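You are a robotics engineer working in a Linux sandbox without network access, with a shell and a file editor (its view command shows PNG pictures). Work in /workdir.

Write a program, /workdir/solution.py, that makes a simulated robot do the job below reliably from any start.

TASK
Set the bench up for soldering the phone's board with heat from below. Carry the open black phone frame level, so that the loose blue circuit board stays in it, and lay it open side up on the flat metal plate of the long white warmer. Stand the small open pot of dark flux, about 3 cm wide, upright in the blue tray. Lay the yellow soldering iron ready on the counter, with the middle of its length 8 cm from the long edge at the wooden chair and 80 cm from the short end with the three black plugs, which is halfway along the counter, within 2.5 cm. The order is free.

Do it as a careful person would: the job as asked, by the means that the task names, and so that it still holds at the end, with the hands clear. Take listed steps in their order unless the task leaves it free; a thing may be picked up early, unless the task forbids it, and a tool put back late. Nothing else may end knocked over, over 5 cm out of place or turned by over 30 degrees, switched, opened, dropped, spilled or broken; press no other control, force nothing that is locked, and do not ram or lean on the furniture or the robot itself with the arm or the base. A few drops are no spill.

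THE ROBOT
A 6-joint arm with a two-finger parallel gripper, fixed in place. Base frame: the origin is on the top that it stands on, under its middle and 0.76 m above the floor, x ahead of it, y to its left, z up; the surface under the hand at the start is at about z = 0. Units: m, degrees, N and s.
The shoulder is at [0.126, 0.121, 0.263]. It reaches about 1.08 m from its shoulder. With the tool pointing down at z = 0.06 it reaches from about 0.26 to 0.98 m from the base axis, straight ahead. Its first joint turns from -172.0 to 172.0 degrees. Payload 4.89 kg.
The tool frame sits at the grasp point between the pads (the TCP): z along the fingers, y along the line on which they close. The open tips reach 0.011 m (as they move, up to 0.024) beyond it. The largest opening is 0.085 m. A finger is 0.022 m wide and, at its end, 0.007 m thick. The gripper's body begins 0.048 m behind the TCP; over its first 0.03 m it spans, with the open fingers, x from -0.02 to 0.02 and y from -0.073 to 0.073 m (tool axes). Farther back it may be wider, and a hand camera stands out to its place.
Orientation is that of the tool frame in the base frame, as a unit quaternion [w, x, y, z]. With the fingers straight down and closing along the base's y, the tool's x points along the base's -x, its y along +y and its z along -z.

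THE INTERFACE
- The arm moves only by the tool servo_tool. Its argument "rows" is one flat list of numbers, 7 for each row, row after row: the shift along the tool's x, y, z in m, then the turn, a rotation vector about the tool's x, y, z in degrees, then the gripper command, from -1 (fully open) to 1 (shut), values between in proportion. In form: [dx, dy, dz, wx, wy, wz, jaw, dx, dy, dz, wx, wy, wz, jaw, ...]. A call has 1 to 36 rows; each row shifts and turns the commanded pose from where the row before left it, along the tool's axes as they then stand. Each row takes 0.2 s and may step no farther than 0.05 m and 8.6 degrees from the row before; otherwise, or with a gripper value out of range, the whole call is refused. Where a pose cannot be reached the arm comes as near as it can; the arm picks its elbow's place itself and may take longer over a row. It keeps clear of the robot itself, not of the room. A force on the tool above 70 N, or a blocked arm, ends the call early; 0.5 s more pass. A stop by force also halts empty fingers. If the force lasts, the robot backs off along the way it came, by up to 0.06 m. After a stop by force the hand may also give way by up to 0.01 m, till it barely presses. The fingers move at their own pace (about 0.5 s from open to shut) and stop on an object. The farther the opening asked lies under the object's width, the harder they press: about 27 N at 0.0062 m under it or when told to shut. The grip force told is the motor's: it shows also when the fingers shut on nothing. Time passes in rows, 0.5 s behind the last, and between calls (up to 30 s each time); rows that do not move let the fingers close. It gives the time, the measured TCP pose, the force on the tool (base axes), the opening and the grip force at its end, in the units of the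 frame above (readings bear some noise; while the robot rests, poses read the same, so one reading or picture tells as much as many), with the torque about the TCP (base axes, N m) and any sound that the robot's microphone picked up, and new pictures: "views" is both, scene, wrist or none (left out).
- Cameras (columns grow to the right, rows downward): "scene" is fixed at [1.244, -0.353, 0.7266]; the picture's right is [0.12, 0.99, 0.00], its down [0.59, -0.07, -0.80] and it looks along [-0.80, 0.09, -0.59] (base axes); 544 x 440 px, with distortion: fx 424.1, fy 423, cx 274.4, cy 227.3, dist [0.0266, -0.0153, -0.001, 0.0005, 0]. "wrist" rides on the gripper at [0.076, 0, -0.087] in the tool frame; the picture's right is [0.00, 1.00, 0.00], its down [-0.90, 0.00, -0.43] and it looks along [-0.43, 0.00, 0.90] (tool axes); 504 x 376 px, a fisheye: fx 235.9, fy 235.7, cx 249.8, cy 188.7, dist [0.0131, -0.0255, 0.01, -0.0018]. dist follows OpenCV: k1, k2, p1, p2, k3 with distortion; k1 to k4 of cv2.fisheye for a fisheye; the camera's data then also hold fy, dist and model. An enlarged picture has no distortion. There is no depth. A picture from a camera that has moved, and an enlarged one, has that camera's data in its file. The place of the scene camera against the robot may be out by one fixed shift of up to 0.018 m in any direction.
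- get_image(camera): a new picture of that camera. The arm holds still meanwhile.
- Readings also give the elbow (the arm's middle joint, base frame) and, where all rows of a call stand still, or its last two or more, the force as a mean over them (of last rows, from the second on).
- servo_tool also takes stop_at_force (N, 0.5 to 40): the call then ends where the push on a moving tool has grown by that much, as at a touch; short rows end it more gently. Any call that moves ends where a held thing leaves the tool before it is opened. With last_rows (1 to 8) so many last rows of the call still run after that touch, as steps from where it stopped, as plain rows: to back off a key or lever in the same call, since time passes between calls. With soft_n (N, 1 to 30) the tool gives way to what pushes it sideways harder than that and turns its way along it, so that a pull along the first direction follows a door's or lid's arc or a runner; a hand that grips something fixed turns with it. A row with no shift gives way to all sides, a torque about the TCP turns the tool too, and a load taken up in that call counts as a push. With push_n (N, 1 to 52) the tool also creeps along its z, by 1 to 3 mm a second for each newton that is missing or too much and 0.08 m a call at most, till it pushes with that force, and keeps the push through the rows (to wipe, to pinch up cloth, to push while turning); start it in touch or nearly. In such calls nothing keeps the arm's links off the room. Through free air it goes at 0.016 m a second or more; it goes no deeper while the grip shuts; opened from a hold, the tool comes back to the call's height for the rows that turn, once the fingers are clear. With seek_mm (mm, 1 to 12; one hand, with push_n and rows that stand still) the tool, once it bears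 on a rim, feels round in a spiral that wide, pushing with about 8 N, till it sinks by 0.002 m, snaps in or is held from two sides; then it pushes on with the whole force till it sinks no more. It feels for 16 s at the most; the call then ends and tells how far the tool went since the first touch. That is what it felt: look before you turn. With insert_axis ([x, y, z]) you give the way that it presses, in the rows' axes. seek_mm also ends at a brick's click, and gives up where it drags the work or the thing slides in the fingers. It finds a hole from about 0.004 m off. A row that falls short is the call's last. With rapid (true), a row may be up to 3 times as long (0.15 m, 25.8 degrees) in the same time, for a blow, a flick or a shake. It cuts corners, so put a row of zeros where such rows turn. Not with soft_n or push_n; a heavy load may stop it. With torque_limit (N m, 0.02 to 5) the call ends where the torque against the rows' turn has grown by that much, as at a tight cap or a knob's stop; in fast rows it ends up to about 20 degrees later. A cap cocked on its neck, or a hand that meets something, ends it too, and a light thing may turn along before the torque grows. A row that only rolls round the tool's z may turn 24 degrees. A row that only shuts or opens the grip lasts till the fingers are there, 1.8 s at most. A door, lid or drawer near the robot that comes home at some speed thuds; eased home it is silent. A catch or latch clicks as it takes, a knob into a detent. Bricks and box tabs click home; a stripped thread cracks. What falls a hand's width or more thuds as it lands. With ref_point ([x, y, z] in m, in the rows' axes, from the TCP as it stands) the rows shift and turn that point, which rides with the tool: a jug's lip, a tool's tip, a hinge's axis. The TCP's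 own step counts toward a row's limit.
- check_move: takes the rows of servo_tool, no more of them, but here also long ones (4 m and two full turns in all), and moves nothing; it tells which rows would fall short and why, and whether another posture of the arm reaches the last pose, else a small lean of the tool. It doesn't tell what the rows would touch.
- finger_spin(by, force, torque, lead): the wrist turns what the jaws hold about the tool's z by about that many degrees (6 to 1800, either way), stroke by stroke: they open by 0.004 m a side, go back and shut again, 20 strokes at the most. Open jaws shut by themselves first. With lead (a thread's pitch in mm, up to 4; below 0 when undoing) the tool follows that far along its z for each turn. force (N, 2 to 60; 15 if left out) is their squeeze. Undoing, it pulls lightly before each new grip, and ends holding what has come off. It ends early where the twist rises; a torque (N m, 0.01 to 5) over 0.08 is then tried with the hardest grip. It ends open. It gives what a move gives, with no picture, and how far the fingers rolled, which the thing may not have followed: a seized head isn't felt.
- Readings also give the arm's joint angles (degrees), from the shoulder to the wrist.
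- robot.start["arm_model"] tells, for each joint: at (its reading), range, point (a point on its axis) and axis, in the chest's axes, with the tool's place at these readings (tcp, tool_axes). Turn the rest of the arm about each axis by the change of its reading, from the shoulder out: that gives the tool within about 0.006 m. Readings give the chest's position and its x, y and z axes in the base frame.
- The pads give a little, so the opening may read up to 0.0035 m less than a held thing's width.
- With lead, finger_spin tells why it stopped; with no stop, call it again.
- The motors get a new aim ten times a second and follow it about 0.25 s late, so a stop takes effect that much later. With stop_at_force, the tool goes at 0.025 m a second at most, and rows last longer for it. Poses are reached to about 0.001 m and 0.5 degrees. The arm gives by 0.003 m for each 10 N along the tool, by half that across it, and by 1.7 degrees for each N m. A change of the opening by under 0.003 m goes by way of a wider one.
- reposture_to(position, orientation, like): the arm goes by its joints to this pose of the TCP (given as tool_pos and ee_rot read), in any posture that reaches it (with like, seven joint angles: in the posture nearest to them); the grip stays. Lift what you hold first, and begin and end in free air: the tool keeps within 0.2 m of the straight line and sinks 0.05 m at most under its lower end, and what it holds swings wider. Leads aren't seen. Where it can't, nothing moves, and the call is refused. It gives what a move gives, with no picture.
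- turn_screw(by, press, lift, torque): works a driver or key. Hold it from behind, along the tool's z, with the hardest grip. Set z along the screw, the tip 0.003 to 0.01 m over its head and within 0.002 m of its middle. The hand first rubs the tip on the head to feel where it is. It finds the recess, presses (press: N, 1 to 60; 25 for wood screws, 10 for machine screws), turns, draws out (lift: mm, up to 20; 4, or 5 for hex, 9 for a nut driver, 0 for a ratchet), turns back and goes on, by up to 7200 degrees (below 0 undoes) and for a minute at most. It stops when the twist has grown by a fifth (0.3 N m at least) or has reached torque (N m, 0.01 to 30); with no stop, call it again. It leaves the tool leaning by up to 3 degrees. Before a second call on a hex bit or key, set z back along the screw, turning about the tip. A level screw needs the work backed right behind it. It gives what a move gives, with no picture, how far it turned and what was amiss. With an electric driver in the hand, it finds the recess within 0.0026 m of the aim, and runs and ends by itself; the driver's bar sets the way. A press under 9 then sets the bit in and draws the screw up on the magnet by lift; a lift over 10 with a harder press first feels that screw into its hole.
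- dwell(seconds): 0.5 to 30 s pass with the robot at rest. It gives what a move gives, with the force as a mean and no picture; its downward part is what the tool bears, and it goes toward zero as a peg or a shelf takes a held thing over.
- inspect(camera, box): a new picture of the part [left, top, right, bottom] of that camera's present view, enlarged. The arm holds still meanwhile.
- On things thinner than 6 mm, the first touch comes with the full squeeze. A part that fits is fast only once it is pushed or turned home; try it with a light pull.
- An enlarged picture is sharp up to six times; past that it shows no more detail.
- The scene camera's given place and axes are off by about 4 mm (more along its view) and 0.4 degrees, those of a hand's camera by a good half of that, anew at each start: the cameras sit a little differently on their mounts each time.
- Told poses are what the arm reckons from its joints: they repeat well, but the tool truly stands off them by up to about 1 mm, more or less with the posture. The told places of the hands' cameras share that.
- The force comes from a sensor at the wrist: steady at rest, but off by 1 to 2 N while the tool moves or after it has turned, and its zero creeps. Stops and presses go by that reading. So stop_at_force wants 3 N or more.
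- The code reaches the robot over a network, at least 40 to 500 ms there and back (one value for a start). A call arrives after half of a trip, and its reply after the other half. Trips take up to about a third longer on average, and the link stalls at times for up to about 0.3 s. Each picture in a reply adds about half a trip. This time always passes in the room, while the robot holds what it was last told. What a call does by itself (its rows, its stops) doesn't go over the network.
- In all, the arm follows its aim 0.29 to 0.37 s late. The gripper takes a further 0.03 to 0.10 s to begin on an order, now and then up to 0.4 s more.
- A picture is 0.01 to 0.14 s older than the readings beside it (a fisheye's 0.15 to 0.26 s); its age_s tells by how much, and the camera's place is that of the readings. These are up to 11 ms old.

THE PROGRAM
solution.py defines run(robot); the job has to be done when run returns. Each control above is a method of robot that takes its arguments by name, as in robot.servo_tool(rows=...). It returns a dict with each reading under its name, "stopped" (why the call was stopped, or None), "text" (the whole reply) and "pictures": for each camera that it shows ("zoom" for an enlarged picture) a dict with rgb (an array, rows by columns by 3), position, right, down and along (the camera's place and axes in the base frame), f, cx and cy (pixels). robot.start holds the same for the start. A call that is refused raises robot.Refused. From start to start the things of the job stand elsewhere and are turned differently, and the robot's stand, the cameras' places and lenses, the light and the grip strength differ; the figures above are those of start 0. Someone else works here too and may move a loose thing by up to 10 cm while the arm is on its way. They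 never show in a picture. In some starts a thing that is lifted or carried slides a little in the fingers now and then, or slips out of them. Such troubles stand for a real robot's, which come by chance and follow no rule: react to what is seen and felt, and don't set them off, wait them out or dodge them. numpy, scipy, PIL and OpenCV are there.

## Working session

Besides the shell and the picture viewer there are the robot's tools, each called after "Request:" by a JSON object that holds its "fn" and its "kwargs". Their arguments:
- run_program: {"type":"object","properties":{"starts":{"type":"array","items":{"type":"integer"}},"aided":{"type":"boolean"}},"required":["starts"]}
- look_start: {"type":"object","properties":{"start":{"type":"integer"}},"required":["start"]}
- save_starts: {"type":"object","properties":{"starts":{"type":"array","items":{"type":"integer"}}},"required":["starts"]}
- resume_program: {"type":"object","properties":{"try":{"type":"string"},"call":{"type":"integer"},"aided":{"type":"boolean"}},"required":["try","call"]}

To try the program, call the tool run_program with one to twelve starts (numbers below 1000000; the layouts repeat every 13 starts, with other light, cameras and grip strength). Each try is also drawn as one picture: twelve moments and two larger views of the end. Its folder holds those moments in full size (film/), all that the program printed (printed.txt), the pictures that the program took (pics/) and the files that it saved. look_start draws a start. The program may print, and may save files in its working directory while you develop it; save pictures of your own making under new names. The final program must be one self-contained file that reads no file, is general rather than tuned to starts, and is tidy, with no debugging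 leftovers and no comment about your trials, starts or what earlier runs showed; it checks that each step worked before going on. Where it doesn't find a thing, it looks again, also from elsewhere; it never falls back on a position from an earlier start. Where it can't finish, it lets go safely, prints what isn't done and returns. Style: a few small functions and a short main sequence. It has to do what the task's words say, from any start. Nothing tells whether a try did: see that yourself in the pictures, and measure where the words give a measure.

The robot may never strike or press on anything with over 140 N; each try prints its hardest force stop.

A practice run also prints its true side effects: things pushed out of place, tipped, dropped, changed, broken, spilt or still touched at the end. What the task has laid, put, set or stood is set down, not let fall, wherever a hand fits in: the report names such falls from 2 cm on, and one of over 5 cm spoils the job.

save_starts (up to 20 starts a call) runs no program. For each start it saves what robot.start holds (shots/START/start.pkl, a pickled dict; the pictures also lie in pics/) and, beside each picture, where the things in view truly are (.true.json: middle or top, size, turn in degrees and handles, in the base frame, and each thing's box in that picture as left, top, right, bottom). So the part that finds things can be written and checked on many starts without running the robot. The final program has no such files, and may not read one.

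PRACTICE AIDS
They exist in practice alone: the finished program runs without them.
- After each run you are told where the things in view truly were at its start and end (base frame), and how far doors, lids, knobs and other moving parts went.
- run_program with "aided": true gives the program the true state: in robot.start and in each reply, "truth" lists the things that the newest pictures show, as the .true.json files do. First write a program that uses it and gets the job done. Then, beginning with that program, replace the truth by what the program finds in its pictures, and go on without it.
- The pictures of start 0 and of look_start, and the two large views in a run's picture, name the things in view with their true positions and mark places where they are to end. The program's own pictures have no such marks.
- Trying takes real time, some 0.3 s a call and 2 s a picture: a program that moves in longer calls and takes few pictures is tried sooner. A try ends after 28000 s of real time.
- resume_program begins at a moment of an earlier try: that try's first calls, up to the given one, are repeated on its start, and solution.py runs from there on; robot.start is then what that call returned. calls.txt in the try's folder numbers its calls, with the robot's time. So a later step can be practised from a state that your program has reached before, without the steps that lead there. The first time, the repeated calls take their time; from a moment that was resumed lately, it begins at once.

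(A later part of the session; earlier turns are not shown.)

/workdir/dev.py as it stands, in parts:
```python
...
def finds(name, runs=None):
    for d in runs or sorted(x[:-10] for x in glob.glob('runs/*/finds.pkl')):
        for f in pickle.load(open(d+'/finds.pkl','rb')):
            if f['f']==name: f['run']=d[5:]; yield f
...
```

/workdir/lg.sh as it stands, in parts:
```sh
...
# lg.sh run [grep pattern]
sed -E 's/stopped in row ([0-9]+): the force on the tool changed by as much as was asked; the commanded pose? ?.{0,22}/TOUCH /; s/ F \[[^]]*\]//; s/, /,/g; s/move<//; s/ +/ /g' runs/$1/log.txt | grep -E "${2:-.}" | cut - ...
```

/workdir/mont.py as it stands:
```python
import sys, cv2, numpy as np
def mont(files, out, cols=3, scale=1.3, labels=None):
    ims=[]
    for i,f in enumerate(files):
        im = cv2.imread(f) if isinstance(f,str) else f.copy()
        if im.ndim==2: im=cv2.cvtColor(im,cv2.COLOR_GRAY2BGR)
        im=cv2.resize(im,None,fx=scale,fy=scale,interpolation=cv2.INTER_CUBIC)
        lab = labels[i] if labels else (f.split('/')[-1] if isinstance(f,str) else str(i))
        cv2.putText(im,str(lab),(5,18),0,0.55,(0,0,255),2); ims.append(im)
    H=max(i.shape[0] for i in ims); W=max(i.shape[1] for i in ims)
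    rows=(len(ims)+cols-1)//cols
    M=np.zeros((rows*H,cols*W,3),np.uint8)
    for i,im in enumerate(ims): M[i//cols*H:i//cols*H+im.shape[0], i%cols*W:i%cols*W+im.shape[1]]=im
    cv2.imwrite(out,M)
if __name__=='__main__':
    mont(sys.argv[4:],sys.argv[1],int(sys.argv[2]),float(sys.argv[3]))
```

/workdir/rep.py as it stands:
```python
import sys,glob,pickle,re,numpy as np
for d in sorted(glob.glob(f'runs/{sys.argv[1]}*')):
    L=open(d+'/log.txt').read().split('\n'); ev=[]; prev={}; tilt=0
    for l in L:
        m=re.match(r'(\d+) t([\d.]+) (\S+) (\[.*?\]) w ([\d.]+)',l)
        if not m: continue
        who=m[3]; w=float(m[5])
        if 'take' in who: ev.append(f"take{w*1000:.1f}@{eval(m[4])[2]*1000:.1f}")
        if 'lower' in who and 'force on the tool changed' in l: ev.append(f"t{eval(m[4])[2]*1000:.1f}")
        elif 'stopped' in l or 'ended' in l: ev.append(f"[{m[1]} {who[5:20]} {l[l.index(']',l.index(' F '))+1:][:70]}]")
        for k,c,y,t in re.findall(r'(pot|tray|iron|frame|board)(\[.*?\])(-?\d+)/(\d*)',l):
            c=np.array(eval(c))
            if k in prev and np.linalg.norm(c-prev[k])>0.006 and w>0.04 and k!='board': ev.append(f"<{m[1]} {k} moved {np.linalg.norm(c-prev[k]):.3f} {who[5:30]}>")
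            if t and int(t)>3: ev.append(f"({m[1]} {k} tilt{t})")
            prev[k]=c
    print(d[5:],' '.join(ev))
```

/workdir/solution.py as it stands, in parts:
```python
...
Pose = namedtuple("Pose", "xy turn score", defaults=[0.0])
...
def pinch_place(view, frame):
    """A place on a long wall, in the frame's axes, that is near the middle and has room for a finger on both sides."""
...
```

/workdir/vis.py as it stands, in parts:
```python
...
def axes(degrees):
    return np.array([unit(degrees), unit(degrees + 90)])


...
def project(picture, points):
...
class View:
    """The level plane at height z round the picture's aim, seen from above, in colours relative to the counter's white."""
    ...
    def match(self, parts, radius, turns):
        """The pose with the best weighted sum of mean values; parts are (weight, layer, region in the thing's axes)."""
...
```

Request:
{"fn": "run_program", "kwargs": {"starts": [40,41,42,43,44,45], "aided": true}}

```text
start 40: the program ran to its end; ended at 356 s after 242 calls; force stops 0; side effects: none; picture: runs/025_start40/film.png
truly, at the start (base frame, m): phone frame middle [0.368, -0.488, 0.003], turned 43.0 degrees; warming plate top [0.683, 0.064, 0.066], turned 45.0 degrees; small flux pot middle [0.225, -0.584, 0.024], turned -52.0 degrees; blue parts tray top [0.703, -0.17, 0.003], turned -160.0 degrees; yellow soldering iron middle [0.365, -0.366, 0.011], turned -104.0 degrees; repair counter top [0.304, -0.488, 0.0], turned 45.0 degrees; brass wool middle [0.21, -0.409, 0.025], turned 47.0 degrees; burnt brown sponge middle [0.24, -0.439, 0.01]; blue circuit board middle [0.353, -0.493, 0.004], turned 41.0 degrees; black speaker module middle [0.245, -0.483, 0.002], turned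 58.0 degrees; grey iron stand middle [0.198, -0.401, 0.039], turned 47.0 degrees; green charging board middle [0.22, -0.484, 0.001], turned 77.0 degrees; black antenna cover middle [0.165, -0.464, 0.002], turned 18.0 degrees; yellow cord middle [0.241, -0.651, 0.007]; silver precision screwdriver middle [0.29, -0.304, 0.005], turned 63.0 degrees; green precision screwdriver middle [0.168, -0.638, 0.006], turned 110.0 degrees
truly, at the end (base frame, m): phone frame middle [0.683, 0.064, 0.069], turned 46.0 degrees; warming plate top [0.683, 0.064, 0.066], turned 45.0 degrees; small flux pot middle [0.705, -0.171, 0.028], turned 10.0 degrees; blue parts tray top [0.704, -0.171, 0.003], turned -161.0 degrees; yellow soldering iron middle [0.411, -0.456, 0.015], turned -111.0 degrees; repair counter top [0.304, -0.488, 0.0], turned 45.0 degrees; tiny port board middle [0.313, -0.47, 0.001], turned 37.0 degrees; burnt flux crumb middle [0.317, -0.445, 0.001], turned 60.0 degrees; teal phone middle [0.593, -0.373, 0.004], turned 35.0 degrees; burnt brown sponge middle [0.24, -0.439, 0.01]; black speaker module middle [0.245, -0.483, 0.002], turned 58.0 degrees; brass wool middle [0.21, -0.409, 0.025], turned 47.0 degrees; green charging board middle [0.22, -0.484, 0.001], turned 77.0 degrees; silver precision screwdriver middle [0.29, -0.304, 0.005], turned 63.0 degrees; metal shield plate middle [0.512, -0.264, 0.005], turned 7.0 degrees; grey iron stand middle [0.198, -0.401, 0.039], turned 47.0 degrees
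truly, parts that move: warmer key slides from 0 (shut) to 2 (open) mm: -0 at the start, -0 to -0 on the way, -0 at the end; bath lid turns from 0 (shut) to 100 (open) degrees: -0 at the start, -0 to -0 on the way, -0 at the end; bath start key slides from 0 (shut) to 2 (open) mm: -0 at the start, -0 to -0 on the way, -0 at the end; iron switch turns from -12 (shut) to 12 (open) degrees: -12 at the start, -12 to -12 on the way, -12 at the end; light switch turns from -12 (shut) to 12 (open) degrees: 12 at the start, 12 to 12 on the way, 12 at the end; phone side key slides from 0 (shut) to 1 (open) mm: -0 at the start, -0 to -0 on the way, -0 at the end
PLAN {'frame_job': 0.57, 'pot_job': 0.41, 'iron_job': 0.12}
Trouble with the phone frame on the warmer's plate: it slipped out of the fingers.
Trouble with the flux pot in the blue tray: the arm did not get through.
Trouble with the soldering iron at its mark: it slipped out of the fingers.
All done.

start 41: the program crashed; ended at 281 s after 151 calls; force stops 0; side effects: flux pot is still touched; picture: runs/025_start41/film.png
truly, at the start (base frame, m): phone frame middle [0.332, -0.523, 0.003], turned 43.0 degrees; warming plate top [0.648, 0.028, 0.066], turned 45.0 degrees; small flux pot middle [0.221, -0.572, 0.024], turned 82.0 degrees; blue parts tray top [0.75, -0.146, 0.003], turned -63.0 degrees; yellow soldering iron middle [0.329, -0.401, 0.011], turned -104.0 degrees; repair counter top [0.269, -0.523, 0.0], turned 45.0 degrees; bath lid middle [0.452, 0.113, 0.103], turned to -0.0 degrees (shut 0.0, open 100.0); warmer key middle [0.576, -0.078, 0.056], slid to -0.0 (shut 0.0, open 0.002); screen warmer middle [0.624, 0.005, 0.033], turned 45.0 degrees; bath start key middle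 [0.392, 0.023, 0.072], slid to -0.0 (shut 0.0, open 0.002); screen warmer plug middle [0.77, 0.162, 0.115], turned -45.0 degrees; ultrasonic bath middle [0.43, 0.097, 0.049], turned 45.0 degrees; battery charger plug middle [0.696, 0.236, 0.115], turned -45.0 degrees; battery charger cord middle [0.584, 0.121, 0.012]; white wipes box middle [0.481, -0.124, 0.009], turned 23.0 degrees; battery charger middle [0.404, -0.071, 0.012], turned 45.0 degrees
truly, at the end (base frame, m): phone frame middle [0.649, 0.029, 0.069], turned 45.0 degrees; warming plate top [0.648, 0.028, 0.066], turned 45.0 degrees; small flux pot middle [0.68, -0.245, 0.056], turned 82.0 degrees; blue parts tray top [0.75, -0.146, 0.003], turned -63.0 degrees; yellow soldering iron middle [0.304, -0.393, 0.011], turned -115.0 degrees; repair counter top [0.269, -0.523, 0.0], turned 45.0 degrees; blue parts tray middle [0.75, -0.146, 0.008], turned -63.0 degrees; phone side key middle [0.585, -0.383, 0.004], slid to -0.0 (shut 0.0, open 0.001); steel pry rod middle [0.528, -0.168, 0.003], turned 27.0 degrees; warmer key middle [0.576, -0.078, 0.056], slid to -0.0 (shut 0.0, open 0.002); teal phone middle [0.558, -0.408, 0.004], turned 35.0 degrees; metal shield plate middle [0.476, -0.299, 0.005], turned 7.0 degrees; white wall charger middle [0.465, -0.215, 0.011], turned 30.0 degrees; glass screen guard middle [0.462, -0.292, 0.001], turned -16.0 degrees; black back cover middle [0.458, -0.286, 0.003], turned 7.0 degrees; white wipes box middle [0.481, -0.124, 0.009], turned 23.0 degrees
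truly, parts that move: bath lid turns from 0 (shut) to 100 (open) degrees: -0 at the start, -0 to -0 on the way, -0 at the end; warmer key slides from 0 (shut) to 2 (open) mm: -0 at the start, -0 to -0 on the way, -0 at the end; bath start key slides from 0 (shut) to 2 (open) mm: -0 at the start, -0 to -0 on the way, -0 at the end; phone side key slides from 0 (shut) to 1 (open) mm: -0 at the start, -0 to -0 on the way, -0 at the end; iron switch turns from -12 (shut) to 12 (open) degrees: -12 at the start, -12 to -12 on the way, -12 at the end
PLAN {'frame_job': 0.46, 'pot_job': 0.69, 'iron_job': 0.09}
Trouble with the phone frame on the warmer's plate: it slipped out of the fingers.
Traceback (most recent call last):
  File "solution.py", line 698, in run
    try: _run(p)
         ~~~~^^^
  File "solution.py", line 663, in run
    undone = [name for name in JOBS if not complete(name, bench)]
                                           ~~~~~~~~^^^^^^^^^^^^^
  File "solution.py", line 650, in complete
    if JOBS[name](bench):
       ~~~~~~~~~~^^^^^^^
  File "solution.py", line 618, in pot_job
    arm.carry(tray.xy)
    ~~~~~~~~~^^^^^^^^^
  File "solution.py", line 356, in carry
    self.move(xy, z, yaw, speed)
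    ~~~~~~~~~^^^^^^^^^^^^^^^^^^^
  File "solution.py", line 306, in move
    stopped = any(self.send(rows[i:i + 36], **options) for i in range(0, count, 36))
  File "solution.py", line 306, in <genexpr>
    stopped = any(self.send(rows[i:i + 36], **options) for i in range(0, count, 36))
                  ~~~~~~~~~^^^^^^^^^^^^^^^^^^^^^^^^^^^
  File "solution.py", line 287, in send
    reply = self.robot.servo_tool(rows=[float(value) for row in rows for value in (*row, jaw)], **options)
  File "solution.py", line 678, in call
    if name == 'servo_tool' and 'inject' in globals(): kw = inject(s, kw, '<'.join(f.name for f in traceback.extract_stack()[::-1]))
                                                            ~~~~~~^^^^^^^^^^^^^^^^^^^^^^^^^^^^^^^^^^^^^^^^^^^^^^^^^^^^^^^^^^^^^^^^^^
  File "solution.py", line 713, in inject
    k = int(np.argmax(run_ >= PLAN.pop(job))) + 1; w = s.last['width']
                                                       ~~~~~~^^^^^^^^^
KeyError: 'width'

start 42: the program ran to its end; ended at 421 s after 239 calls; force stops 0; side effects: none; picture: runs/025_start42/film.png
truly, at the start (base frame, m): phone frame middle [0.403, -0.452, 0.003], turned 43.0 degrees; warming plate top [0.718, 0.099, 0.066], turned 45.0 degrees; small flux pot middle [0.31, -0.574, 0.024], turned 28.0 degrees; blue parts tray top [0.806, -0.057, 0.003], turned -62.0 degrees; yellow soldering iron middle [0.4, -0.331, 0.011], turned -104.0 degrees; repair counter top [0.339, -0.453, 0.0], turned 45.0 degrees; bath start key middle [0.462, 0.093, 0.072], slid to -0.0 (shut 0.0, open 0.002); striped tape roll middle [0.49, -0.097, 0.009], turned 45.0 degrees; tweezer leg middle [0.365, -0.083, 0.004], turned to -0.0 degrees (shut 0.0, open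 3.0); steel tweezers middle [0.364, -0.079, 0.004], turned 31.0 degrees; white wall charger middle [0.535, -0.144, 0.011], turned 30.0 degrees; battery charger middle [0.474, -0.001, 0.012], turned 45.0 degrees; white wipes box middle [0.552, -0.054, 0.009], turned 23.0 degrees; board brush middle [0.301, -0.088, 0.008], turned 37.0 degrees; black back cover middle [0.528, -0.216, 0.003], turned 7.0 degrees; glass screen guard middle [0.532, -0.221, 0.001], turned -16.0 degrees
truly, at the end (base frame, m): phone frame middle [0.716, 0.099, 0.069], turned 45.0 degrees; warming plate top [0.718, 0.099, 0.066], turned 45.0 degrees; small flux pot middle [0.807, -0.056, 0.028], turned 27.0 degrees; blue parts tray top [0.806, -0.057, 0.003], turned -62.0 degrees; yellow soldering iron middle [0.45, -0.424, 0.011], turned -113.0 degrees; repair counter top [0.339, -0.453, 0.0], turned 45.0 degrees; tiny port board middle [0.349, -0.439, 0.001], turned 45.0 degrees; burnt flux crumb middle [0.347, -0.395, 0.001], turned 60.0 degrees; teal phone middle [0.629, -0.338, 0.004], turned 35.0 degrees; burnt brown sponge middle [0.275, -0.404, 0.01]; black speaker module middle [0.28, -0.448, 0.002], turned 58.0 degrees; brass wool middle [0.245, -0.374, 0.025], turned 47.0 degrees; green charging board middle [0.255, -0.449, 0.001], turned 77.0 degrees; metal shield plate middle [0.547, -0.23, 0.005], turned 8.0 degrees; silver precision screwdriver middle [0.326, -0.269, 0.005], turned 63.0 degrees; glass screen guard middle [0.532, -0.221, 0.001], turned -16.0 degrees
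truly, parts that move: bath start key slides from 0 (shut) to 2 (open) mm: -0 at the start, -0 to -0 on the way, -0 at the end; tweezer leg turns from 0 (shut) to 3 (open) degrees: -0 at the start, -0 to -0 on the way, -0 at the end; warmer key slides from 0 (shut) to 2 (open) mm: -0 at the start, -0 to -0 on the way, -0 at the end; phone side key slides from 0 (shut) to 1 (open) mm: -0 at the start, -0 to -0 on the way, -0 at the end; iron switch turns from -12 (shut) to 12 (open) degrees: -12 at the start, -12 to -12 on the way, -12 at the end; bath lid turns from 0 (shut) to 100 (open) degrees: -0 at the start, -0 to -0 on the way, -0 at the end; top steel drawer slides from 0 (shut) to 465 (open) mm: 0 at the start, 0 to 0 on the way, 0 at the end
PLAN {'frame_job': 0.25, 'pot_job': 0.43, 'iron_job': 0.14}
Trouble with the phone frame on the warmer's plate: the arm did not get through.
Trouble with the phone frame on the warmer's plate: it slipped out of the fingers.
Trouble with the flux pot in the blue tray: the arm did not get through.
Trouble with the soldering iron at its mark: it slipped out of the fingers.
All done.

start 43: the program ran to its end; ended at 1447 s after 871 calls; force stops 0; side effects: none; picture: runs/025_start43/film.png
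truly, at the start (base frame, m): phone frame middle [0.332, -0.452, 0.003], turned 43.0 degrees; warming plate top [0.648, 0.099, 0.066], turned 45.0 degrees; small flux pot middle [0.223, -0.595, 0.024], turned 50.0 degrees; blue parts tray top [0.659, -0.146, 0.003], turned 60.0 degrees; yellow soldering iron middle [0.329, -0.331, 0.011], turned -104.0 degrees; repair counter top [0.269, -0.453, 0.0], turned 45.0 degrees; warmer key middle [0.576, -0.008, 0.056], slid to -0.0 (shut 0.0, open 0.002); screen warmer middle [0.624, 0.076, 0.033], turned 45.0 degrees; bath lid middle [0.452, 0.184, 0.103], turned to -0.0 degrees (shut 0.0, open 100.0); bath start key middle [0.392, 0.093, 0.072], slid to -0.0 (shut 0.0, open 0.002); white wipes box middle [0.481, -0.054, 0.009], turned 23.0 degrees; steel pry rod middle [0.528, -0.097, 0.003], turned 27.0 degrees; battery charger middle [0.404, -0.001, 0.012], turned 45.0 degrees; blue parts tray middle [0.659, -0.146, 0.008], turned 60.0 degrees; screen warmer plug middle [0.77, 0.233, 0.115], turned -45.0 degrees; ultrasonic bath middle [0.43, 0.168, 0.049], turned 45.0 degrees
truly, at the end (base frame, m): phone frame middle [0.591, -0.117, 0.014], turned 53.0 degrees; small flux pot middle [0.219, -0.597, 0.024], turned 58.0 degrees; blue parts tray top [0.659, -0.146, 0.003], turned 60.0 degrees; yellow soldering iron middle [0.378, -0.422, 0.011], turned -110.0 degrees; repair counter top [0.269, -0.453, 0.0], turned 45.0 degrees; tiny port board middle [0.278, -0.438, 0.001], turned 45.0 degrees; burnt flux crumb middle [0.276, -0.395, 0.001], turned 60.0 degrees; teal phone middle [0.558, -0.338, 0.004], turned 35.0 degrees; burnt brown sponge middle [0.204, -0.404, 0.01]; black speaker module middle [0.21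, -0.448, 0.002], turned 58.0 degrees; brass wool middle [0.175, -0.374, 0.025], turned 47.0 degrees; green charging board middle [0.184, -0.449, 0.001], turned 77.0 degrees; silver precision screwdriver middle [0.255, -0.269, 0.005], turned 63.0 degrees; metal shield plate middle [0.476, -0.228, 0.005], turned 7.0 degrees; grey iron stand middle [0.163, -0.366, 0.039], turned 47.0 degrees; glass screen guard middle [0.462, -0.221, 0.001], turned -16.0 degrees
truly, parts that move: warmer key slides from 0 (shut) to 2 (open) mm: -0 at the start, -0 to -0 on the way, -0 at the end; bath lid turns from 0 (shut) to 100 (open) degrees: -0 at the start, -0 to -0 on the way, -0 at the end; bath start key slides from 0 (shut) to 2 (open) mm: -0 at the start, -0 to -0 on the way, -0 at the end; phone side key slides from 0 (shut) to 1 (open) mm: -0 at the start, -0 to -0 on the way, -0 at the end; iron switch turns from -12 (shut) to 12 (open) degrees: -12 at the start, -12 to -12 on the way, -12 at the end; light switch turns from -12 (shut) to 12 (open) degrees: 12 at the start, 12 to 12 on the way, 12 at the end
PLAN {'frame_job': 0.46, 'pot_job': 0.09, 'iron_job': 0.11}
Trouble with the phone frame on the warmer's plate: it slipped out of the fingers.
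Trouble with the phone frame on the warmer's plate: the hand was not borne at the expected height.
Trouble with the phone frame on the warmer's plate: the hand was not borne at the expected height.
Trouble with the phone frame on the warmer's plate: the hand was not borne at the expected height.
Trouble with the phone frame on the warmer's plate: the hand was not borne at the expected height.
Trouble with the flux pot in the blue tray: the arm did not get through.
Trouble with the flux pot in the blue tray: the tray does not stay in place.
Trouble with the flux pot in the blue tray: the tray does not stay in place.
Trouble with the flux pot in the blue tray: the tray does not stay in place.
Trouble with the flux pot in the blue tray: the tray does not stay in place.
Trouble with the soldering iron at its mark: it slipped out of the fingers.
Trouble with the phone frame on the warmer's plate: the hand was not borne at the expected height.
Trouble with the phone frame on the warmer's plate: the hand was not borne at the expected height.
Trouble with the phone frame on the warmer's plate: the hand was not borne at the expected height.
Trouble with the phone frame on the warmer's plate: the hand was not borne at the expected height.
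Trouble with the phone frame on the warmer's plate: the hand was not borne at the expected height.
Trouble with the flux pot in the blue tray: the tray does not stay in place.
Trouble with the flux pot in the blue tray: the tray does not stay in place.
Trouble with the flux pot in the blue tray: the tray does not stay in place.
Trouble with the flux pot in the blue tray: the tray does not stay in place.
Trouble with the flux pot in the blue tray: the tray does not stay in place.
Not done: the phone frame on the warmer's plate; the flux pot in the blue tray.

start 44: the program crashed; ended at 277 s after 156 calls; force stops 0; side effects: flux pot is still touched; picture: runs/025_start44/film.png
truly, at the start (base frame, m): phone frame middle [0.368, -0.488, 0.003], turned 43.0 degrees; warming plate top [0.683, 0.064, 0.066], turned 45.0 degrees; small flux pot middle [0.304, -0.61, 0.024], turned 24.0 degrees; blue parts tray top [0.769, -0.12, 0.003], turned -6.0 degrees; yellow soldering iron middle [0.365, -0.366, 0.011], turned -104.0 degrees; repair counter top [0.304, -0.488, 0.0], turned 45.0 degrees; bath lid middle [0.488, 0.149, 0.103], turned to -0.0 degrees (shut 0.0, open 100.0); bath start key middle [0.427, 0.058, 0.072], slid to -0.0 (shut 0.0, open 0.002); ultrasonic bath middle [0.465, 0.133, 0.049], turned 45.0 degrees; battery charger middle [0.439, -0.036, 0.012], turned 45.0 degrees; warmer key middle [0.612, -0.043, 0.056], slid to -0.0 (shut 0.0, open 0.002); blue phone battery middle [0.311, 0.007, 0.003], turned 59.0 degrees; white wipes box middle [0.516, -0.089, 0.009], turned 23.0 degrees; screen warmer middle [0.66, 0.04, 0.033], turned 45.0 degrees; battery charger cord middle [0.619, 0.157, 0.012]; striped tape roll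 middle [0.455, -0.132, 0.009], turned 45.0 degrees
truly, at the end (base frame, m): phone frame middle [0.681, 0.065, 0.069], turned 46.0 degrees; warming plate top [0.683, 0.064, 0.066], turned 45.0 degrees; small flux pot middle [0.698, -0.217, 0.054], turned 24.0 degrees; blue parts tray top [0.769, -0.12, 0.003], turned -6.0 degrees; yellow soldering iron middle [0.338, -0.357, 0.011], turned -115.0 degrees; repair counter top [0.304, -0.488, 0.0], turned 45.0 degrees; blue parts tray middle [0.769, -0.12, 0.008], turned -6.0 degrees; phone side key middle [0.621, -0.348, 0.004], slid to -0.0 (shut 0.0, open 0.001); steel pry rod middle [0.564, -0.132, 0.003], turned 27.0 degrees; warmer key middle [0.612, -0.043, 0.056], slid to -0.0 (shut 0.0, open 0.002); teal phone middle [0.594, -0.373, 0.004], turned 35.0 degrees; metal shield plate middle [0.512, -0.264, 0.005], turned 7.0 degrees; white wall charger middle [0.5, -0.179, 0.011], turned 30.0 degrees; glass screen guard middle [0.497, -0.256, 0.001], turned -17.0 degrees; black back cover middle [0.493, -0.251, 0.003], turned 7.0 degrees; white wipes box middle [0.516, -0.089, 0.009], turned 23.0 degrees
truly, parts that move: bath lid turns from 0 (shut) to 100 (open) degrees: -0 at the start, -0 to -0 on the way, -0 at the end; bath start key slides from 0 (shut) to 2 (open) mm: -0 at the start, -0 to -0 on the way, -0 at the end; warmer key slides from 0 (shut) to 2 (open) mm: -0 at the start, -0 to -0 on the way, -0 at the end; phone side key slides from 0 (shut) to 1 (open) mm: -0 at the start, -0 to -0 on the way, -0 at the end; iron switch turns from -12 (shut) to 12 (open) degrees: -12 at the start, -12 to -12 on the way, -12 at the end; light switch turns from -12 (shut) to 12 (open) degrees: 12 at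 the start, 12 to 12 on the way, 12 at the end; top steel drawer slides from 0 (shut) to 465 (open) mm: 0 at the start, 0 to 0 on the way, 0 at the end
PLAN {'frame_job': 0.31, 'pot_job': 0.7, 'iron_job': 0.05}
Trouble with the phone frame on the warmer's plate: it slipped out of the fingers.
Traceback (most recent call last):
  File "solution.py", line 698, in run
    try: _run(p)
         ~~~~^^^
  File "solution.py", line 663, in run
    undone = [name for name in JOBS if not complete(name, bench)]
                                           ~~~~~~~~^^^^^^^^^^^^^
  File "solution.py", line 650, in complete
    if JOBS[name](bench):
       ~~~~~~~~~~^^^^^^^
  File "solution.py", line 618, in pot_job
    arm.carry(tray.xy)
    ~~~~~~~~~^^^^^^^^^
  File "solution.py", line 356, in carry
    self.move(xy, z, yaw, speed)
    ~~~~~~~~~^^^^^^^^^^^^^^^^^^^
  File "solution.py", line 306, in move
    stopped = any(self.send(rows[i:i + 36], **options) for i in range(0, count, 36))
  File "solution.py", line 306, in <genexpr>
    stopped = any(self.send(rows[i:i + 36], **options) for i in range(0, count, 36))
                  ~~~~~~~~~^^^^^^^^^^^^^^^^^^^^^^^^^^^
  File "solution.py", line 287, in send
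    reply = self.robot.servo_tool(rows=[float(value) for row in rows for value in (*row, jaw)], **options)
  File "solution.py", line 678, in call
    if name == 'servo_tool' and 'inject' in globals(): kw = inject(s, kw, '<'.join(f.name for f in traceback.extract_stack()[::-1]))
                                                            ~~~~~~^^^^^^^^^^^^^^^^^^^^^^^^^^^^^^^^^^^^^^^^^^^^^^^^^^^^^^^^^^^^^^^^^^
  File "solution.py", line 713, in inject
    k = int(np.argmax(run_ >= PLAN.pop(job))) + 1; w = s.last['width']
                                                       ~~~~~~^^^^^^^^^
KeyError: 'width'

start 45: the program ran to its end; ended at 583 s after 428 calls; force stops 0; side effects: port board tipped; port board was pushed out of place; picture: runs/025_start45/film.png
truly, at the start (base frame, m): phone frame middle [0.403, -0.452, 0.003], turned 43.0 degrees; warming plate top [0.718, 0.099, 0.066], turned 45.0 degrees; small flux pot middle [0.341, -0.555, 0.024], turned 117.0 degrees; blue parts tray top [0.731, -0.142, 0.003], turned -125.0 degrees; yellow soldering iron middle [0.4, -0.331, 0.011], turned -104.0 degrees; repair counter top [0.339, -0.453, 0.0], turned 45.0 degrees; white wall charger middle [0.535, -0.144, 0.011], turned 30.0 degrees; striped tape roll middle [0.49, -0.097, 0.009], turned 45.0 degrees; black back cover middle [0.528, -0.216, 0.003], turned 7.0 degrees; glass screen guard middle [0.532, -0.221, 0.001], turned -16.0 degrees; metal shield plate middle [0.547, -0.229, 0.005], turned 7.0 degrees; tweezer leg middle [0.365, -0.083, 0.004], turned to -0.0 degrees (shut 0.0, open 3.0); steel tweezers middle [0.364, -0.079, 0.004], turned 31.0 degrees; white wipes box middle [0.552, -0.054, 0.009], turned 23.0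 degrees; steel pry rod middle [0.599, -0.097, 0.003], turned 27.0 degrees; battery charger middle [0.474, -0.001, 0.012], turned 45.0 degrees
truly, at the end (base frame, m): phone frame middle [0.718, 0.101, 0.069], turned 46.0 degrees; warming plate top [0.718, 0.099, 0.066], turned 45.0 degrees; small flux pot middle [0.73, -0.142, 0.028], turned 124.0 degrees; blue parts tray top [0.731, -0.142, 0.003], turned -125.0 degrees; yellow soldering iron middle [0.446, -0.425, 0.012], turned -115.0 degrees; repair counter top [0.339, -0.453, 0.0], turned 45.0 degrees; burnt flux crumb middle [0.354, -0.413, 0.001], turned 60.0 degrees; teal phone middle [0.629, -0.338, 0.004], turned 35.0 degrees; burnt brown sponge middle [0.275, -0.404, 0.01]; black speaker module middle [0.28, -0.448, 0.002], turned 57.0 degrees; brass wool middle [0.245, -0.374, 0.025], turned 47.0 degrees; green charging board middle [0.255, -0.449, 0.001], turned 77.0 degrees; silver precision screwdriver middle [0.326, -0.269, 0.005], turned 63.0 degrees; metal shield plate middle [0.547, -0.229, 0.005], turned 7.0 degrees; grey iron stand middle [0.234, -0.366, 0.039], turned 47.0 degrees; glass screen guard middle [0.532, -0.221, 0.001], turned -16.0 degrees
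truly, parts that move: tweezer leg turns from 0 (shut) to 3 (open) degrees: -0 at the start, -0 to -0 on the way, -0 at the end; warmer key slides from 0 (shut) to 2 (open) mm: -0 at the start, -0 to -0 on the way, -0 at the end; phone side key slides from 0 (shut) to 1 (open) mm: -0 at the start, -0 to -0 on the way, -0 at the end; iron switch turns from -12 (shut) to 12 (open) degrees: -12 at the start, -12 to -12 on the way, -12 at the end; bath start key slides from 0 (shut) to 2 (open) mm: -0 at the start, -0 to -0 on the way, -0 at the end; bath lid turns from 0 (shut) to 100 (open) degrees: -0 at the start, -0 to -0 on the way, -0 at the end; light switch turns from -12 (shut) to 12 (open) degrees: 12 at the start, 12 to 12 on the way, 12 at the end; meter dial turns from 0 (shut) to 120 (open) degrees: 0 at the start, 0 to 0 on the way, 0 at the end
PLAN {'frame_job': 0.55, 'pot_job': 0.31, 'iron_job': 0.03}
Trouble with the phone frame on the warmer's plate: it slipped out of the fingers.
Trouble with the phone frame on the warmer's plate: the phone frame was not found.
Trouble with the phone frame on the warmer's plate: the phone frame was not found.
Trouble with the flux pot in the blue tray: the arm did not get through.
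Trouble with the soldering iron at its mark: it slipped out of the fingers.
All done.
```

```bash
cd /workdir && cat > ev.py <<'E'
import sys,re
# ev.py run from to : compact log
d=sys.argv[1]; a,b=int(sys.argv[2]),int(sys.argv[3]); keys=sys.argv[4].split(',') if len(sys.argv)>4 else ['frame']
n=0
for l in open(f'runs/{d}/log.txt'):
    m=re.match(r'(\d+) t([\d.]+) (\S+) (\[.*?\]) w ([\d.]+) F (\[.*?\])(.*)',l)
    if m:
        n=int(m[1])
        if a<=n<=b and not m[3].startswith('move<look'):
            t=[k+x.replace(' ','') for k in keys for x in re.findall(k+r'(\[.*?\]-?\d+/\d*)',l)[:1]]
            s=m[7].strip(); s='TOUCH' if 'changed by' in s else s[:70] if s[:4] not in('fram','pot[','tray','iron','boar','lean') else ''
            print(n,m[3].replace('move<','')[:24],m[4].replace(' ',''),m[5],*t,s)
    else:
        m=re.match(r'\s+(\d+) ',l)
        if a<=(int(m[1]) if m else n)<=b: print(' ',re.sub(r' +',' ',l.strip()))
E
grep -n DROP runs/025_*/log.txt; python rep.py 025 | cut -c1-900
```

```text
runs/025_start40/log.txt:73:    DROP frame_job
runs/025_start40/log.txt:137:    DROP pot_job
runs/025_start40/log.txt:180:    DROP iron_job
runs/025_start41/log.txt:73:    DROP frame_job
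runs/025_start42/log.txt:89:    DROP frame_job
runs/025_start42/log.txt:142:    DROP pot_job
runs/025_start42/log.txt:183:    DROP iron_job
runs/025_start43/log.txt:73:    DROP frame_job
runs/025_start43/log.txt:189:    DROP pot_job
runs/025_start43/log.txt:404:    DROP iron_job
runs/025_start44/log.txt:76:    DROP frame_job
runs/025_start45/log.txt:73:    DROP frame_job
runs/025_start45/log.txt:262:    DROP pot_job
runs/025_start45/log.txt:309:    DROP iron_job
025_start40 take21.7@25.9 t25.9 t30.5 t27.0 take7.7@27.3 (71 frame tilt9) (71 board tilt9) (72 frame tilt9) (72 board tilt9) (73 frame tilt9) (73 board tilt9) (74 frame tilt9) (74 board tilt9) (75 frame tilt9) (75 board tilt9) (78 frame tilt9) (78 board tilt9) (81 frame tilt9) (84 frame tilt9) (87 frame tilt9) (90 frame tilt9) (93 frame tilt9) (94 frame tilt9) (97 frame tilt9) (100 frame tilt9) (103 frame tilt9) (103 board tilt9) (106 frame tilt9) (106 board tilt9) (109 frame tilt9) (109 board tilt9) (112 frame tilt9) (112 board tilt9) (113 frame tilt9) (113 board tilt9) (114 frame tilt9) (114 board tilt9) t45.4 (115 frame tilt9) (115 board tilt9) t45.4 (116 frame tilt9) (116 board tilt9) (117 frame tilt9) (117 board tilt9) (118 frame tilt9) (118 board tilt9) (119 frame tilt9) (119 board tilt9) t40.7 (120 frame tilt9) (120 board tilt9) (121 frame tilt9) (121 board tilt9) take7.1@41.9 (12
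025_start41 take21.2@25.7 t25.9 t30.0 t26.7 take8.1@27.0 t30.1 t26.6 take7.5@27.0 t93.1 take30.4@36.8
025_start42 take21.6@25.9 t26.0 t30.4 [62 pinch_wall<fram  stopped in row 1: the held thing left the tool; the commanded pose is] t30.6 t27.5 take7.7@27.7 t39.2 t35.6 take7.3@35.9 t93.5 take30.4@37.0 [156 let_go  stopped in row 7: the force on the tool changed by as much as was ask] take30.4@36.9 t41.0 take21.1@26.4 take21.1@26.8 t26.9
025_start43 take21.6@26.0 t25.7 t29.7 t26.4 take8.1@26.7 (71 frame tilt12) (71 board tilt12) (72 frame tilt12) (72 board tilt12) (73 frame tilt12) (73 board tilt12) (74 frame tilt12) (74 board tilt12) (75 frame tilt12) (75 board tilt12) (78 frame tilt12) (78 board tilt12) (81 frame tilt12) (84 frame tilt12) (87 frame tilt12) (90 frame tilt12) (93 frame tilt12) (94 frame tilt12) (97 frame tilt12) (100 frame tilt12) (103 frame tilt12) (103 board tilt12) (106 frame tilt12) (106 board tilt12) (109 frame tilt12) (109 board tilt12) (112 frame tilt12) (112 board tilt12) (113 frame tilt12) (113 board tilt12) (114 frame tilt12) (114 board tilt12) (115 frame tilt12) (115 board tilt12) t38.8 (116 frame tilt12) (116 board tilt12) (117 frame tilt12) (117 board tilt12) (118 frame tilt12) (118 board tilt12) t44.5 (119 frame tilt12) (119 board tilt12) t41.0 (120 frame tilt12) (120 board tilt12) t40.8 (1
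025_start44 take21.6@26.0 t25.9 t30.5 t27.5 take7.9@27.8 t35.8 (119 frame tilt5) (119 board tilt5) t32.6 (123 frame tilt4) (123 board tilt4) (124 frame tilt5) (124 board tilt5) take7.2@33.4 (125 frame tilt5) (125 board tilt5) (126 frame tilt5) (126 board tilt5) (127 frame tilt5) (127 board tilt5) (128 frame tilt5) (128 board tilt5) (129 frame tilt5) (129 board tilt5) (130 frame tilt5) (130 board tilt5) (131 frame tilt5) (131 board tilt5) (132 frame tilt5) (132 board tilt5) t94.0 take30.4@36.9
025_start45 take21.5@25.6 (45 iron tilt4) t25.4 t30.2 t26.6 take7.8@27.0 t44.5 (298 frame tilt12) (298 board tilt12) t44.5 (299 frame tilt12) (299 board tilt12) t40.7 (303 frame tilt12) (303 board tilt12) (304 frame tilt12) (304 board tilt12) take7.0@41.0 (305 frame tilt12) (305 board tilt12) (306 frame tilt12) (306 board tilt12) (307 frame tilt12) (307 board tilt12) (308 frame tilt12) (308 board tilt12) (309 frame tilt9) (309 board tilt9) (310 frame tilt7) (310 board tilt7) t95.1 take30.3@37.6 [336 let_go  stopped in row 2: the force on the tool changed by as much as was ask] take30.3@38.6 t42.7 take21.1@26.6 (389 iron tilt45) (390 iron tilt45) (391 iron tilt45) (392 iron tilt45) (393 iron tilt45) (396 iron tilt45) (399 iron tilt45) (400 iron tilt45) (401 iron tilt45) take21.1@26.7 (402 iron tilt45) (403 iron tilt46) (404 iron tilt45) (405 iron tilt46) t26.9 (406 iron tilt45) <407 iron 
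```

```bash
cd /workdir && python ev.py 025_start43 70 150 frame | cut -c1-130; echo; python ev.py 025_start45 76 130 frame | grep -v release | cut -c1-130
```

```text
70 carry<frame_job [0.5553,-0.218,0.0568] 0.0081 frame[0.549,-0.171,0.033]45/0 
  DROP frame_job
71 carry<frame_job [0.6162,-0.1569,0.0565] 0.0 frame[0.591,-0.117,0.014]53/12 
72 grip<release<let_go [0.6162,-0.1569,0.0565] 0.0081 frame[0.591,-0.117,0.014]53/12 
73 release<let_go [0.6163,-0.1567,0.0868] 0.0081 frame[0.591,-0.117,0.014]53/12 
74 release<let_go [0.6158,-0.1578,0.1488] 0.0081 frame[0.591,-0.117,0.014]53/12 
  77 find_panel [0.5579 0.0125] 44.8648 0.9431
  80 find_frame [0.5695 0.0943] 47.2062 0.7529
  83 find_iron [ 0.302 -0.3229] -113.3647 0.8881
  86 find_frame [ 0.2968 -0.4304] 68.8956 0.6558
  89 find_frame [ 0.2961 -0.4311] 70.9449 0.6425
  92 find_frame [ 0.2977 -0.4297] 70.7722 0.6495
93 survey<guesses<locate [0.327,-0.4617,0.3524] 0.0853 frame[0.591,-0.117,0.014]53/12 
  108 find_frame [-0.2145 -0.7792] 136.2131 0.6544
  108 find_frame [-0.001 -0.5289] 9.0787 0.6471
  108 find_frame [ 0.4674 -0.2016] 6.6697 0.6786
  108 find_frame [ 0.5902 -0.1168] 52.3532 1.3079
  108 find_frame [ 0.5865 -0.1195] 52.7745 1.1547
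  111 find_frame [ 0.5931 -0.1182] 52.0186 1.1833
112 reach<pinch_wall<frame_j [0.5911,-0.0584,0.1492] 0.0021 frame[0.591,-0.117,0.014]53/12 
113 reach<pinch_wall<frame_j [0.5922,-0.0587,0.0995] 0.0021 frame[0.591,-0.117,0.014]53/12 
114 reach<pinch_wall [0.5914,-0.0577,0.0484] 0.0021 frame[0.591,-0.117,0.014]53/12 
115 lower<pinch_wall<frame_j [0.5913,-0.0587,0.0406] 0.0021 frame[0.591,-0.117,0.014]53/12 
116 lower<pinch_wall<frame_j [0.5918,-0.0588,0.0388] 0.0016 frame[0.591,-0.117,0.014]53/12 TOUCH
117 pinch_wall<frame_job [0.5911,-0.0586,0.0437] 0.0021 frame[0.591,-0.117,0.014]53/12 
118 grip<pinch_wall<frame_jo [0.5922,-0.0604,0.0451] 0.0169 frame[0.591,-0.117,0.014]53/12 
119 lower<pinch_wall<frame_j [0.5916,-0.0603,0.0445] 0.0177 frame[0.591,-0.117,0.014]53/12 TOUCH
120 lower<pinch_wall<frame_j [0.5924,-0.0605,0.041] 0.0177 frame[0.591,-0.117,0.014]53/12 TOUCH
121 lower<pinch_wall<frame_j [0.592,-0.0607,0.0408] 0.0177 frame[0.591,-0.117,0.014]53/12 TOUCH
122 grip<release<let_go [0.592,-0.0608,0.041] 0.0177 frame[0.591,-0.117,0.014]53/12 
123 release<let_go [0.5915,-0.0601,0.0708] 0.0179 frame[0.591,-0.117,0.014]53/12 
124 release<let_go [0.5917,-0.0602,0.1504] 0.0179 frame[0.591,-0.117,0.014]53/12 
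  127 find_panel [0.554 0.0161] 43.4518 0.9715
  130 find_frame [0.5931 0.1201] 46.5785 0.7462
  133 find_iron [ 0.3018 -0.323 ] -113.36 0.8948
  136 find_frame [ 0.5913 -0.1203] 49.3291 1.2121
137 reach<pinch_wall<frame_j [0.5941,-0.0595,0.149] 0.0016 frame[0.591,-0.117,0.014]53/12 
138 reach<pinch_wall<frame_j [0.5942,-0.0596,0.099] 0.0016 frame[0.591,-0.117,0.014]53/12 
139 reach<pinch_wall [0.5933,-0.0584,0.0499] 0.0016 frame[0.591,-0.117,0.014]53/12 
140 lower<pinch_wall<frame_j [0.5939,-0.059,0.0398] 0.0016 frame[0.591,-0.117,0.014]53/12 
141 lower<pinch_wall<frame_j [0.594,-0.0594,0.0346] 0.0013 frame[0.591,-0.117,0.014]53/12 TOUCH
142 pinch_wall<frame_job [0.594,-0.0594,0.0402] 0.0016 frame[0.591,-0.117,0.014]53/12 
143 grip<pinch_wall<frame_jo [0.5939,-0.0594,0.0402] 0.0185 frame[0.591,-0.117,0.014]53/12 
144 lower<pinch_wall<frame_j [0.594,-0.0594,0.0401] 0.0185 frame[0.591,-0.117,0.014]53/12 
145 lower<pinch_wall<frame_j [0.594,-0.0592,0.0394] 0.0185 frame[0.591,-0.117,0.014]53/12 TOUCH
146 lower<pinch_wall<frame_j [0.5941,-0.0595,0.0395] 0.0185 frame[0.591,-0.117,0.014]53/12 TOUCH
147 grip<release<let_go [0.5941,-0.0588,0.0395] 0.0185 frame[0.591,-0.117,0.014]53/12 
148 release<let_go [0.5938,-0.0596,0.0694] 0.0185 frame[0.591,-0.117,0.014]53/12 
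149 release<let_go [0.5938,-0.0602,0.15] 0.0185 frame[0.591,-0.117,0.014]53/12 

  77 find_panel [0.6302 0.0134] 45.277 0.9371
  80 find_frame [0.6388 0.093 ] 46.7729 0.7686
  83 find_iron [ 0.3757 -0.3219] -114.0703 0.9008
  86 find_frame [ 0.3676 -0.4281] 67.9664 0.655
  89 find_frame [ 0.367 -0.4292] 69.6436 0.6394
  92 find_frame [ 0.3693 -0.4285] 69.6588 0.6418
93 survey<guesses<locate [0.398,-0.4596,0.3533] 0.0851 frame[0.739,-0.052,0.019]46/0 
  108 find_frame [-0.1171 -0.6927] 138.3378 0.6621
  108 find_frame [ 0.068 -0.5271] 13.3598 0.6569
  108 find_frame [ 0.3676 -0.4309] 68.9243 0.6421
  108 find_frame [ 0.744 -0.0472] 46.3107 1.0065
  108 find_frame [ 0.7393 -0.0517] 46.4087 1.227
  111 find_frame [ 0.7422 -0.0509] 40.8206 0.9644
  114 find_frame [ 0.7455 -0.0523] 46.7977 0.9781
  117 find_frame [-0.1449 -0.6673] 138.5412 0.7482
  120 find_frame [-0.1852 -0.6273] 134.5636 0.7747
  123 find_frame [ 0.0088 -0.5522] 17.9747 0.6576
  126 find_frame [ 0.369 -0.4281] 69.3767 0.6436
127 survey<guesses<locate [0.3983,-0.4624,0.3537] 0.0851 frame[0.739,-0.052,0.019]46/0 
```

```bash
cd /workdir && python ev.py 025_start45 384 428 iron | cut -c1-140; python ev.py 025_start40 136 160 pot | cut -c1-140
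```

```text
384 reach<lay_iron<iron_job [0.3531,-0.4421,0.1549] 0.0451 iron[0.332,-0.443,0.011]-174/2 
385 reach<lay_iron<iron_job [0.3533,-0.4425,0.0755] 0.0451 iron[0.332,-0.443,0.011]-174/2 
386 reach<lay_iron [0.3535,-0.443,0.0259] 0.0451 iron[0.332,-0.443,0.011]-174/2 
387 grip<take<lay_iron<iron_ [0.3534,-0.4429,0.0266] 0.0211 iron[0.333,-0.445,0.012]-173/1 
388 carry<lay_iron<iron_job [0.3539,-0.4418,0.0555] 0.0211 iron[0.333,-0.444,0.041]-173/2 
  DROP iron_job
389 carry<lay_iron<iron_job [0.3605,-0.4399,0.0553] 0.0 iron[0.346,-0.452,0.011]-180/45 
390 grip<release<let_go [0.3605,-0.4399,0.0553] 0.0081 iron[0.346,-0.452,0.011]-180/45 
391 release<let_go [0.3605,-0.4393,0.0857] 0.0081 iron[0.346,-0.452,0.011]-180/45 
392 release<let_go [0.3609,-0.4405,0.1494] 0.0081 iron[0.346,-0.452,0.011]-180/45 
  395 find_iron [ 0.3479 -0.4522] -179.2093 0.9389
  398 find_iron [ 0.3473 -0.4524] -179.1916 0.9395
399 reach<lay_iron<iron_job [0.3677,-0.4523,0.1551] 0.0451 iron[0.346,-0.452,0.011]-180/45 
400 reach<lay_iron<iron_job [0.3671,-0.4527,0.0752] 0.0451 iron[0.346,-0.452,0.011]-180/45 
401 reach<lay_iron [0.3667,-0.4518,0.0265] 0.0451 iron[0.346,-0.452,0.011]-180/45 
402 grip<take<lay_iron<iron_ [0.3667,-0.4518,0.0267] 0.0211 iron[0.346,-0.452,0.011]-180/45 
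403 carry<lay_iron<iron_job [0.367,-0.4519,0.0562] 0.0211 iron[0.346,-0.452,0.04]-179/46 
404 carry<lay_iron<iron_job [0.4604,-0.4039,0.0554] 0.0204 iron[0.452,-0.425,0.04]-111/45 
405 lower<lay_iron<iron_job [0.4595,-0.4048,0.0364] 0.0204 iron[0.451,-0.426,0.02]-111/46 
406 lower<lay_iron<iron_job [0.4598,-0.4054,0.0269] 0.0204 iron[0.452,-0.427,0.011]-111/45 TOUCH
407 grip<release<lay_iron<ir [0.4598,-0.4054,0.0269] 0.0407 iron[0.446,-0.425,0.012]-115/14 
408 release<lay_iron<iron_jo [0.4601,-0.4053,0.0568] 0.0407 iron[0.446,-0.425,0.012]-115/14 
409 release<lay_iron<iron_jo [0.4594,-0.4049,0.1511] 0.0407 iron[0.446,-0.425,0.012]-115/14 
  412 find_iron [ 0.4462 -0.4266] -114.1269 0.9324
  415 find_panel [0.6303 0.0132] 45.3448 0.9396
  418 find_frame [0.7182 0.1019] 46.7296 1.2968
  421 find_tray [ 0.7328 -0.1419] 54 0.9962
  424 find_pot [ 0.7308 -0.1427] 0 0.8753
  427 find_iron [ 0.4461 -0.4265] -114.2068 0.928
428 <module> [0.4784,-0.4569,0.3006] 0.0851 iron[0.446,-0.425,0.012]-115/14 
  137 find_frame [0.6831 0.064 ] 46.1123 1.1919
  140 find_tray [ 0.7047 -0.1708] 18 1.0577
  143 find_pot [ 0.225 -0.5841] 0 0.9808
144 reach<pot_job [0.2254,-0.584,0.1892] 0.0552 pot[0.225,-0.584,0.024]-52/0 
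145 reach<pot_job [0.2248,-0.5838,0.0873] 0.0552 pot[0.225,-0.584,0.024]-52/0 
146 reach<pot_job [0.2249,-0.5841,0.0369] 0.0552 pot[0.225,-0.584,0.024]-52/0 
147 grip<take<pot_job [0.2249,-0.5841,0.037] 0.0301 pot[0.225,-0.584,0.024]-52/0 
148 carry<pot_job [0.2248,-0.5839,0.0668] 0.0301 pot[0.225,-0.584,0.053]-52/0 
149 carry<pot_job [0.2597,-0.6188,0.0678] 0.0301 pot[0.26,-0.619,0.054]-52/1 
  DROP pot_job
150 carry<tray_ahead<pot_job [0.5096,-0.3873,0.0672] 0.0295 pot[0.507,-0.384,0.024]3/0 
151 let_go [0.2584,-0.6188,0.0673] 0.0295 pot[0.256,-0.616,0.024]3/0 
152 let_go [0.2247,-0.5848,0.0673] 0.0295 pot[0.223,-0.582,0.024]3/0 
153 let_go [0.2245,-0.5845,0.0673] 0.0295 pot[0.222,-0.582,0.024]3/0 TOUCH
154 grip<release<let_go [0.2254,-0.5841,0.067] 0.0372 pot[0.231,-0.585,0.024]9/0 
155 release<let_go [0.2243,-0.5844,0.097] 0.0372 pot[0.231,-0.585,0.024]9/0 
156 release<let_go [0.2243,-0.5841,0.1496] 0.0372 pot[0.231,-0.585,0.024]9/0 
  159 find_tray [ 0.7047 -0.1708] 18 1.0567
```

```bash
cd /workdir && grep -oE "^[0-9]+ t[0-9.]+ [^ ]+|iron\[[^]]*\][-0-9]+" runs/025_start45/log.txt | paste - - 2>/dev/null | awk '{k=$4$5$6; if(k!=p) print $1,substr($3,1,30),$4,$5,$6; p=k}' | sed -n 1,22p; python - <<'E'
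import pickle,numpy as np,cv2
import main as M
from mont import mont
ims=[]
for run,ns in (('025_start43',(111,136)),('025_start45',(111,)),('025_start40',(111,)),('025_start44',(113,114,115,116)),('025_start40',(56,))):
    for x in pickle.load(open(f'runs/{run}/finds.pkl','rb')):
        if x['f']=='find_frame' and x['n'] in ns:
            p=x['picture']; im=p['rgb'].copy(); xy,turn,sc=x['out'][:3]
            pts=xy+np.array([[1,1],[-1,1],[-1,-1],[1,-1]])*np.array(M.FRAME_SIZE)/2@M.axes(turn)
            cv2.polylines(im,[M.project(p,np.c_[pts,np.full(4,0.006)]).astype(np.int32)],True,(255,0,0),1)
            v=M.View(p,M.FRAME_FLOOR,0.0006); pp=M.pinch_place(v,M.Pose(xy,turn))
            q=M.project(p,np.append(xy+pp@M.axes(turn),0.006)); cv2.circle(im,tuple(int(a) for a in q),5,(0,255,0),1)
            print(run,x['n'],sc,pp,im.shape); ims.append(cv2.resize(im,(480,400))[...,::-1])
ims=ims[:6]
while len(ims)<6: ims.append(ims[0]*0)
cv2.imwrite('drop.png',np.vstack([np.hstack(ims[:3]),np.hstack(ims[3:])]))
E
```

```text
1 move<first_edge<__init__ iron[0.4, -0.331, 0.011]-104
43 grip<take<lay_iron<free_frame< iron[0.401, -0.331, 0.011]-103
44 move<carry<lay_iron<free_frame iron[0.401, -0.33, 0.042]-103
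45 move<carry<lay_iron<free_frame iron[0.374, -0.32, 0.042]-115
46 move<lower<lay_iron<free_frame iron[0.375, -0.32, 0.022]-115
47 move<lower<lay_iron<free_frame iron[0.375, -0.32, 0.011]-115
48 grip<release<lay_iron<free_fra iron[0.375, -0.321, 0.011]-115
334 move<let_go iron[0.326, -0.433, 0.011]-162
352 move<carry<tray_ahead<pot_job iron[0.332, -0.443, 0.011]-174
387 grip<take<lay_iron<iron_job iron[0.333, -0.445, 0.012]-173
388 move<carry<lay_iron<iron_job iron[0.333, -0.444, 0.041]-173
389 move<carry<lay_iron<iron_job iron[0.346, -0.452, 0.011]-180
403 move<carry<lay_iron<iron_job iron[0.346, -0.452, 0.04]-179
404 move<carry<lay_iron<iron_job iron[0.452, -0.425, 0.04]-111
405 move<lower<lay_iron<iron_job iron[0.451, -0.426, 0.02]-111
406 move<lower<lay_iron<iron_job iron[0.452, -0.427, 0.011]-111
407 grip<release<lay_iron<iron_job iron[0.446, -0.425, 0.012]-115
025_start43 111 1.183281660079956 [0.046 0.038] (504, 504, 3)
025_start43 136 1.2121307849884033 [0.048 0.038] (504, 504, 3)
025_start45 111 0.9644144773483276 [ 0.034 -0.038] (504, 504, 3)
025_start40 111 1.1557786464691162 [ 0.028 -0.038] (504, 504, 3)
025_start44 114 1.1852961778640747 [ 0.026 -0.038] (504, 504, 3)
025_start40 56 1.1967213153839111 [-0.028 -0.038] (504, 504, 3)
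```

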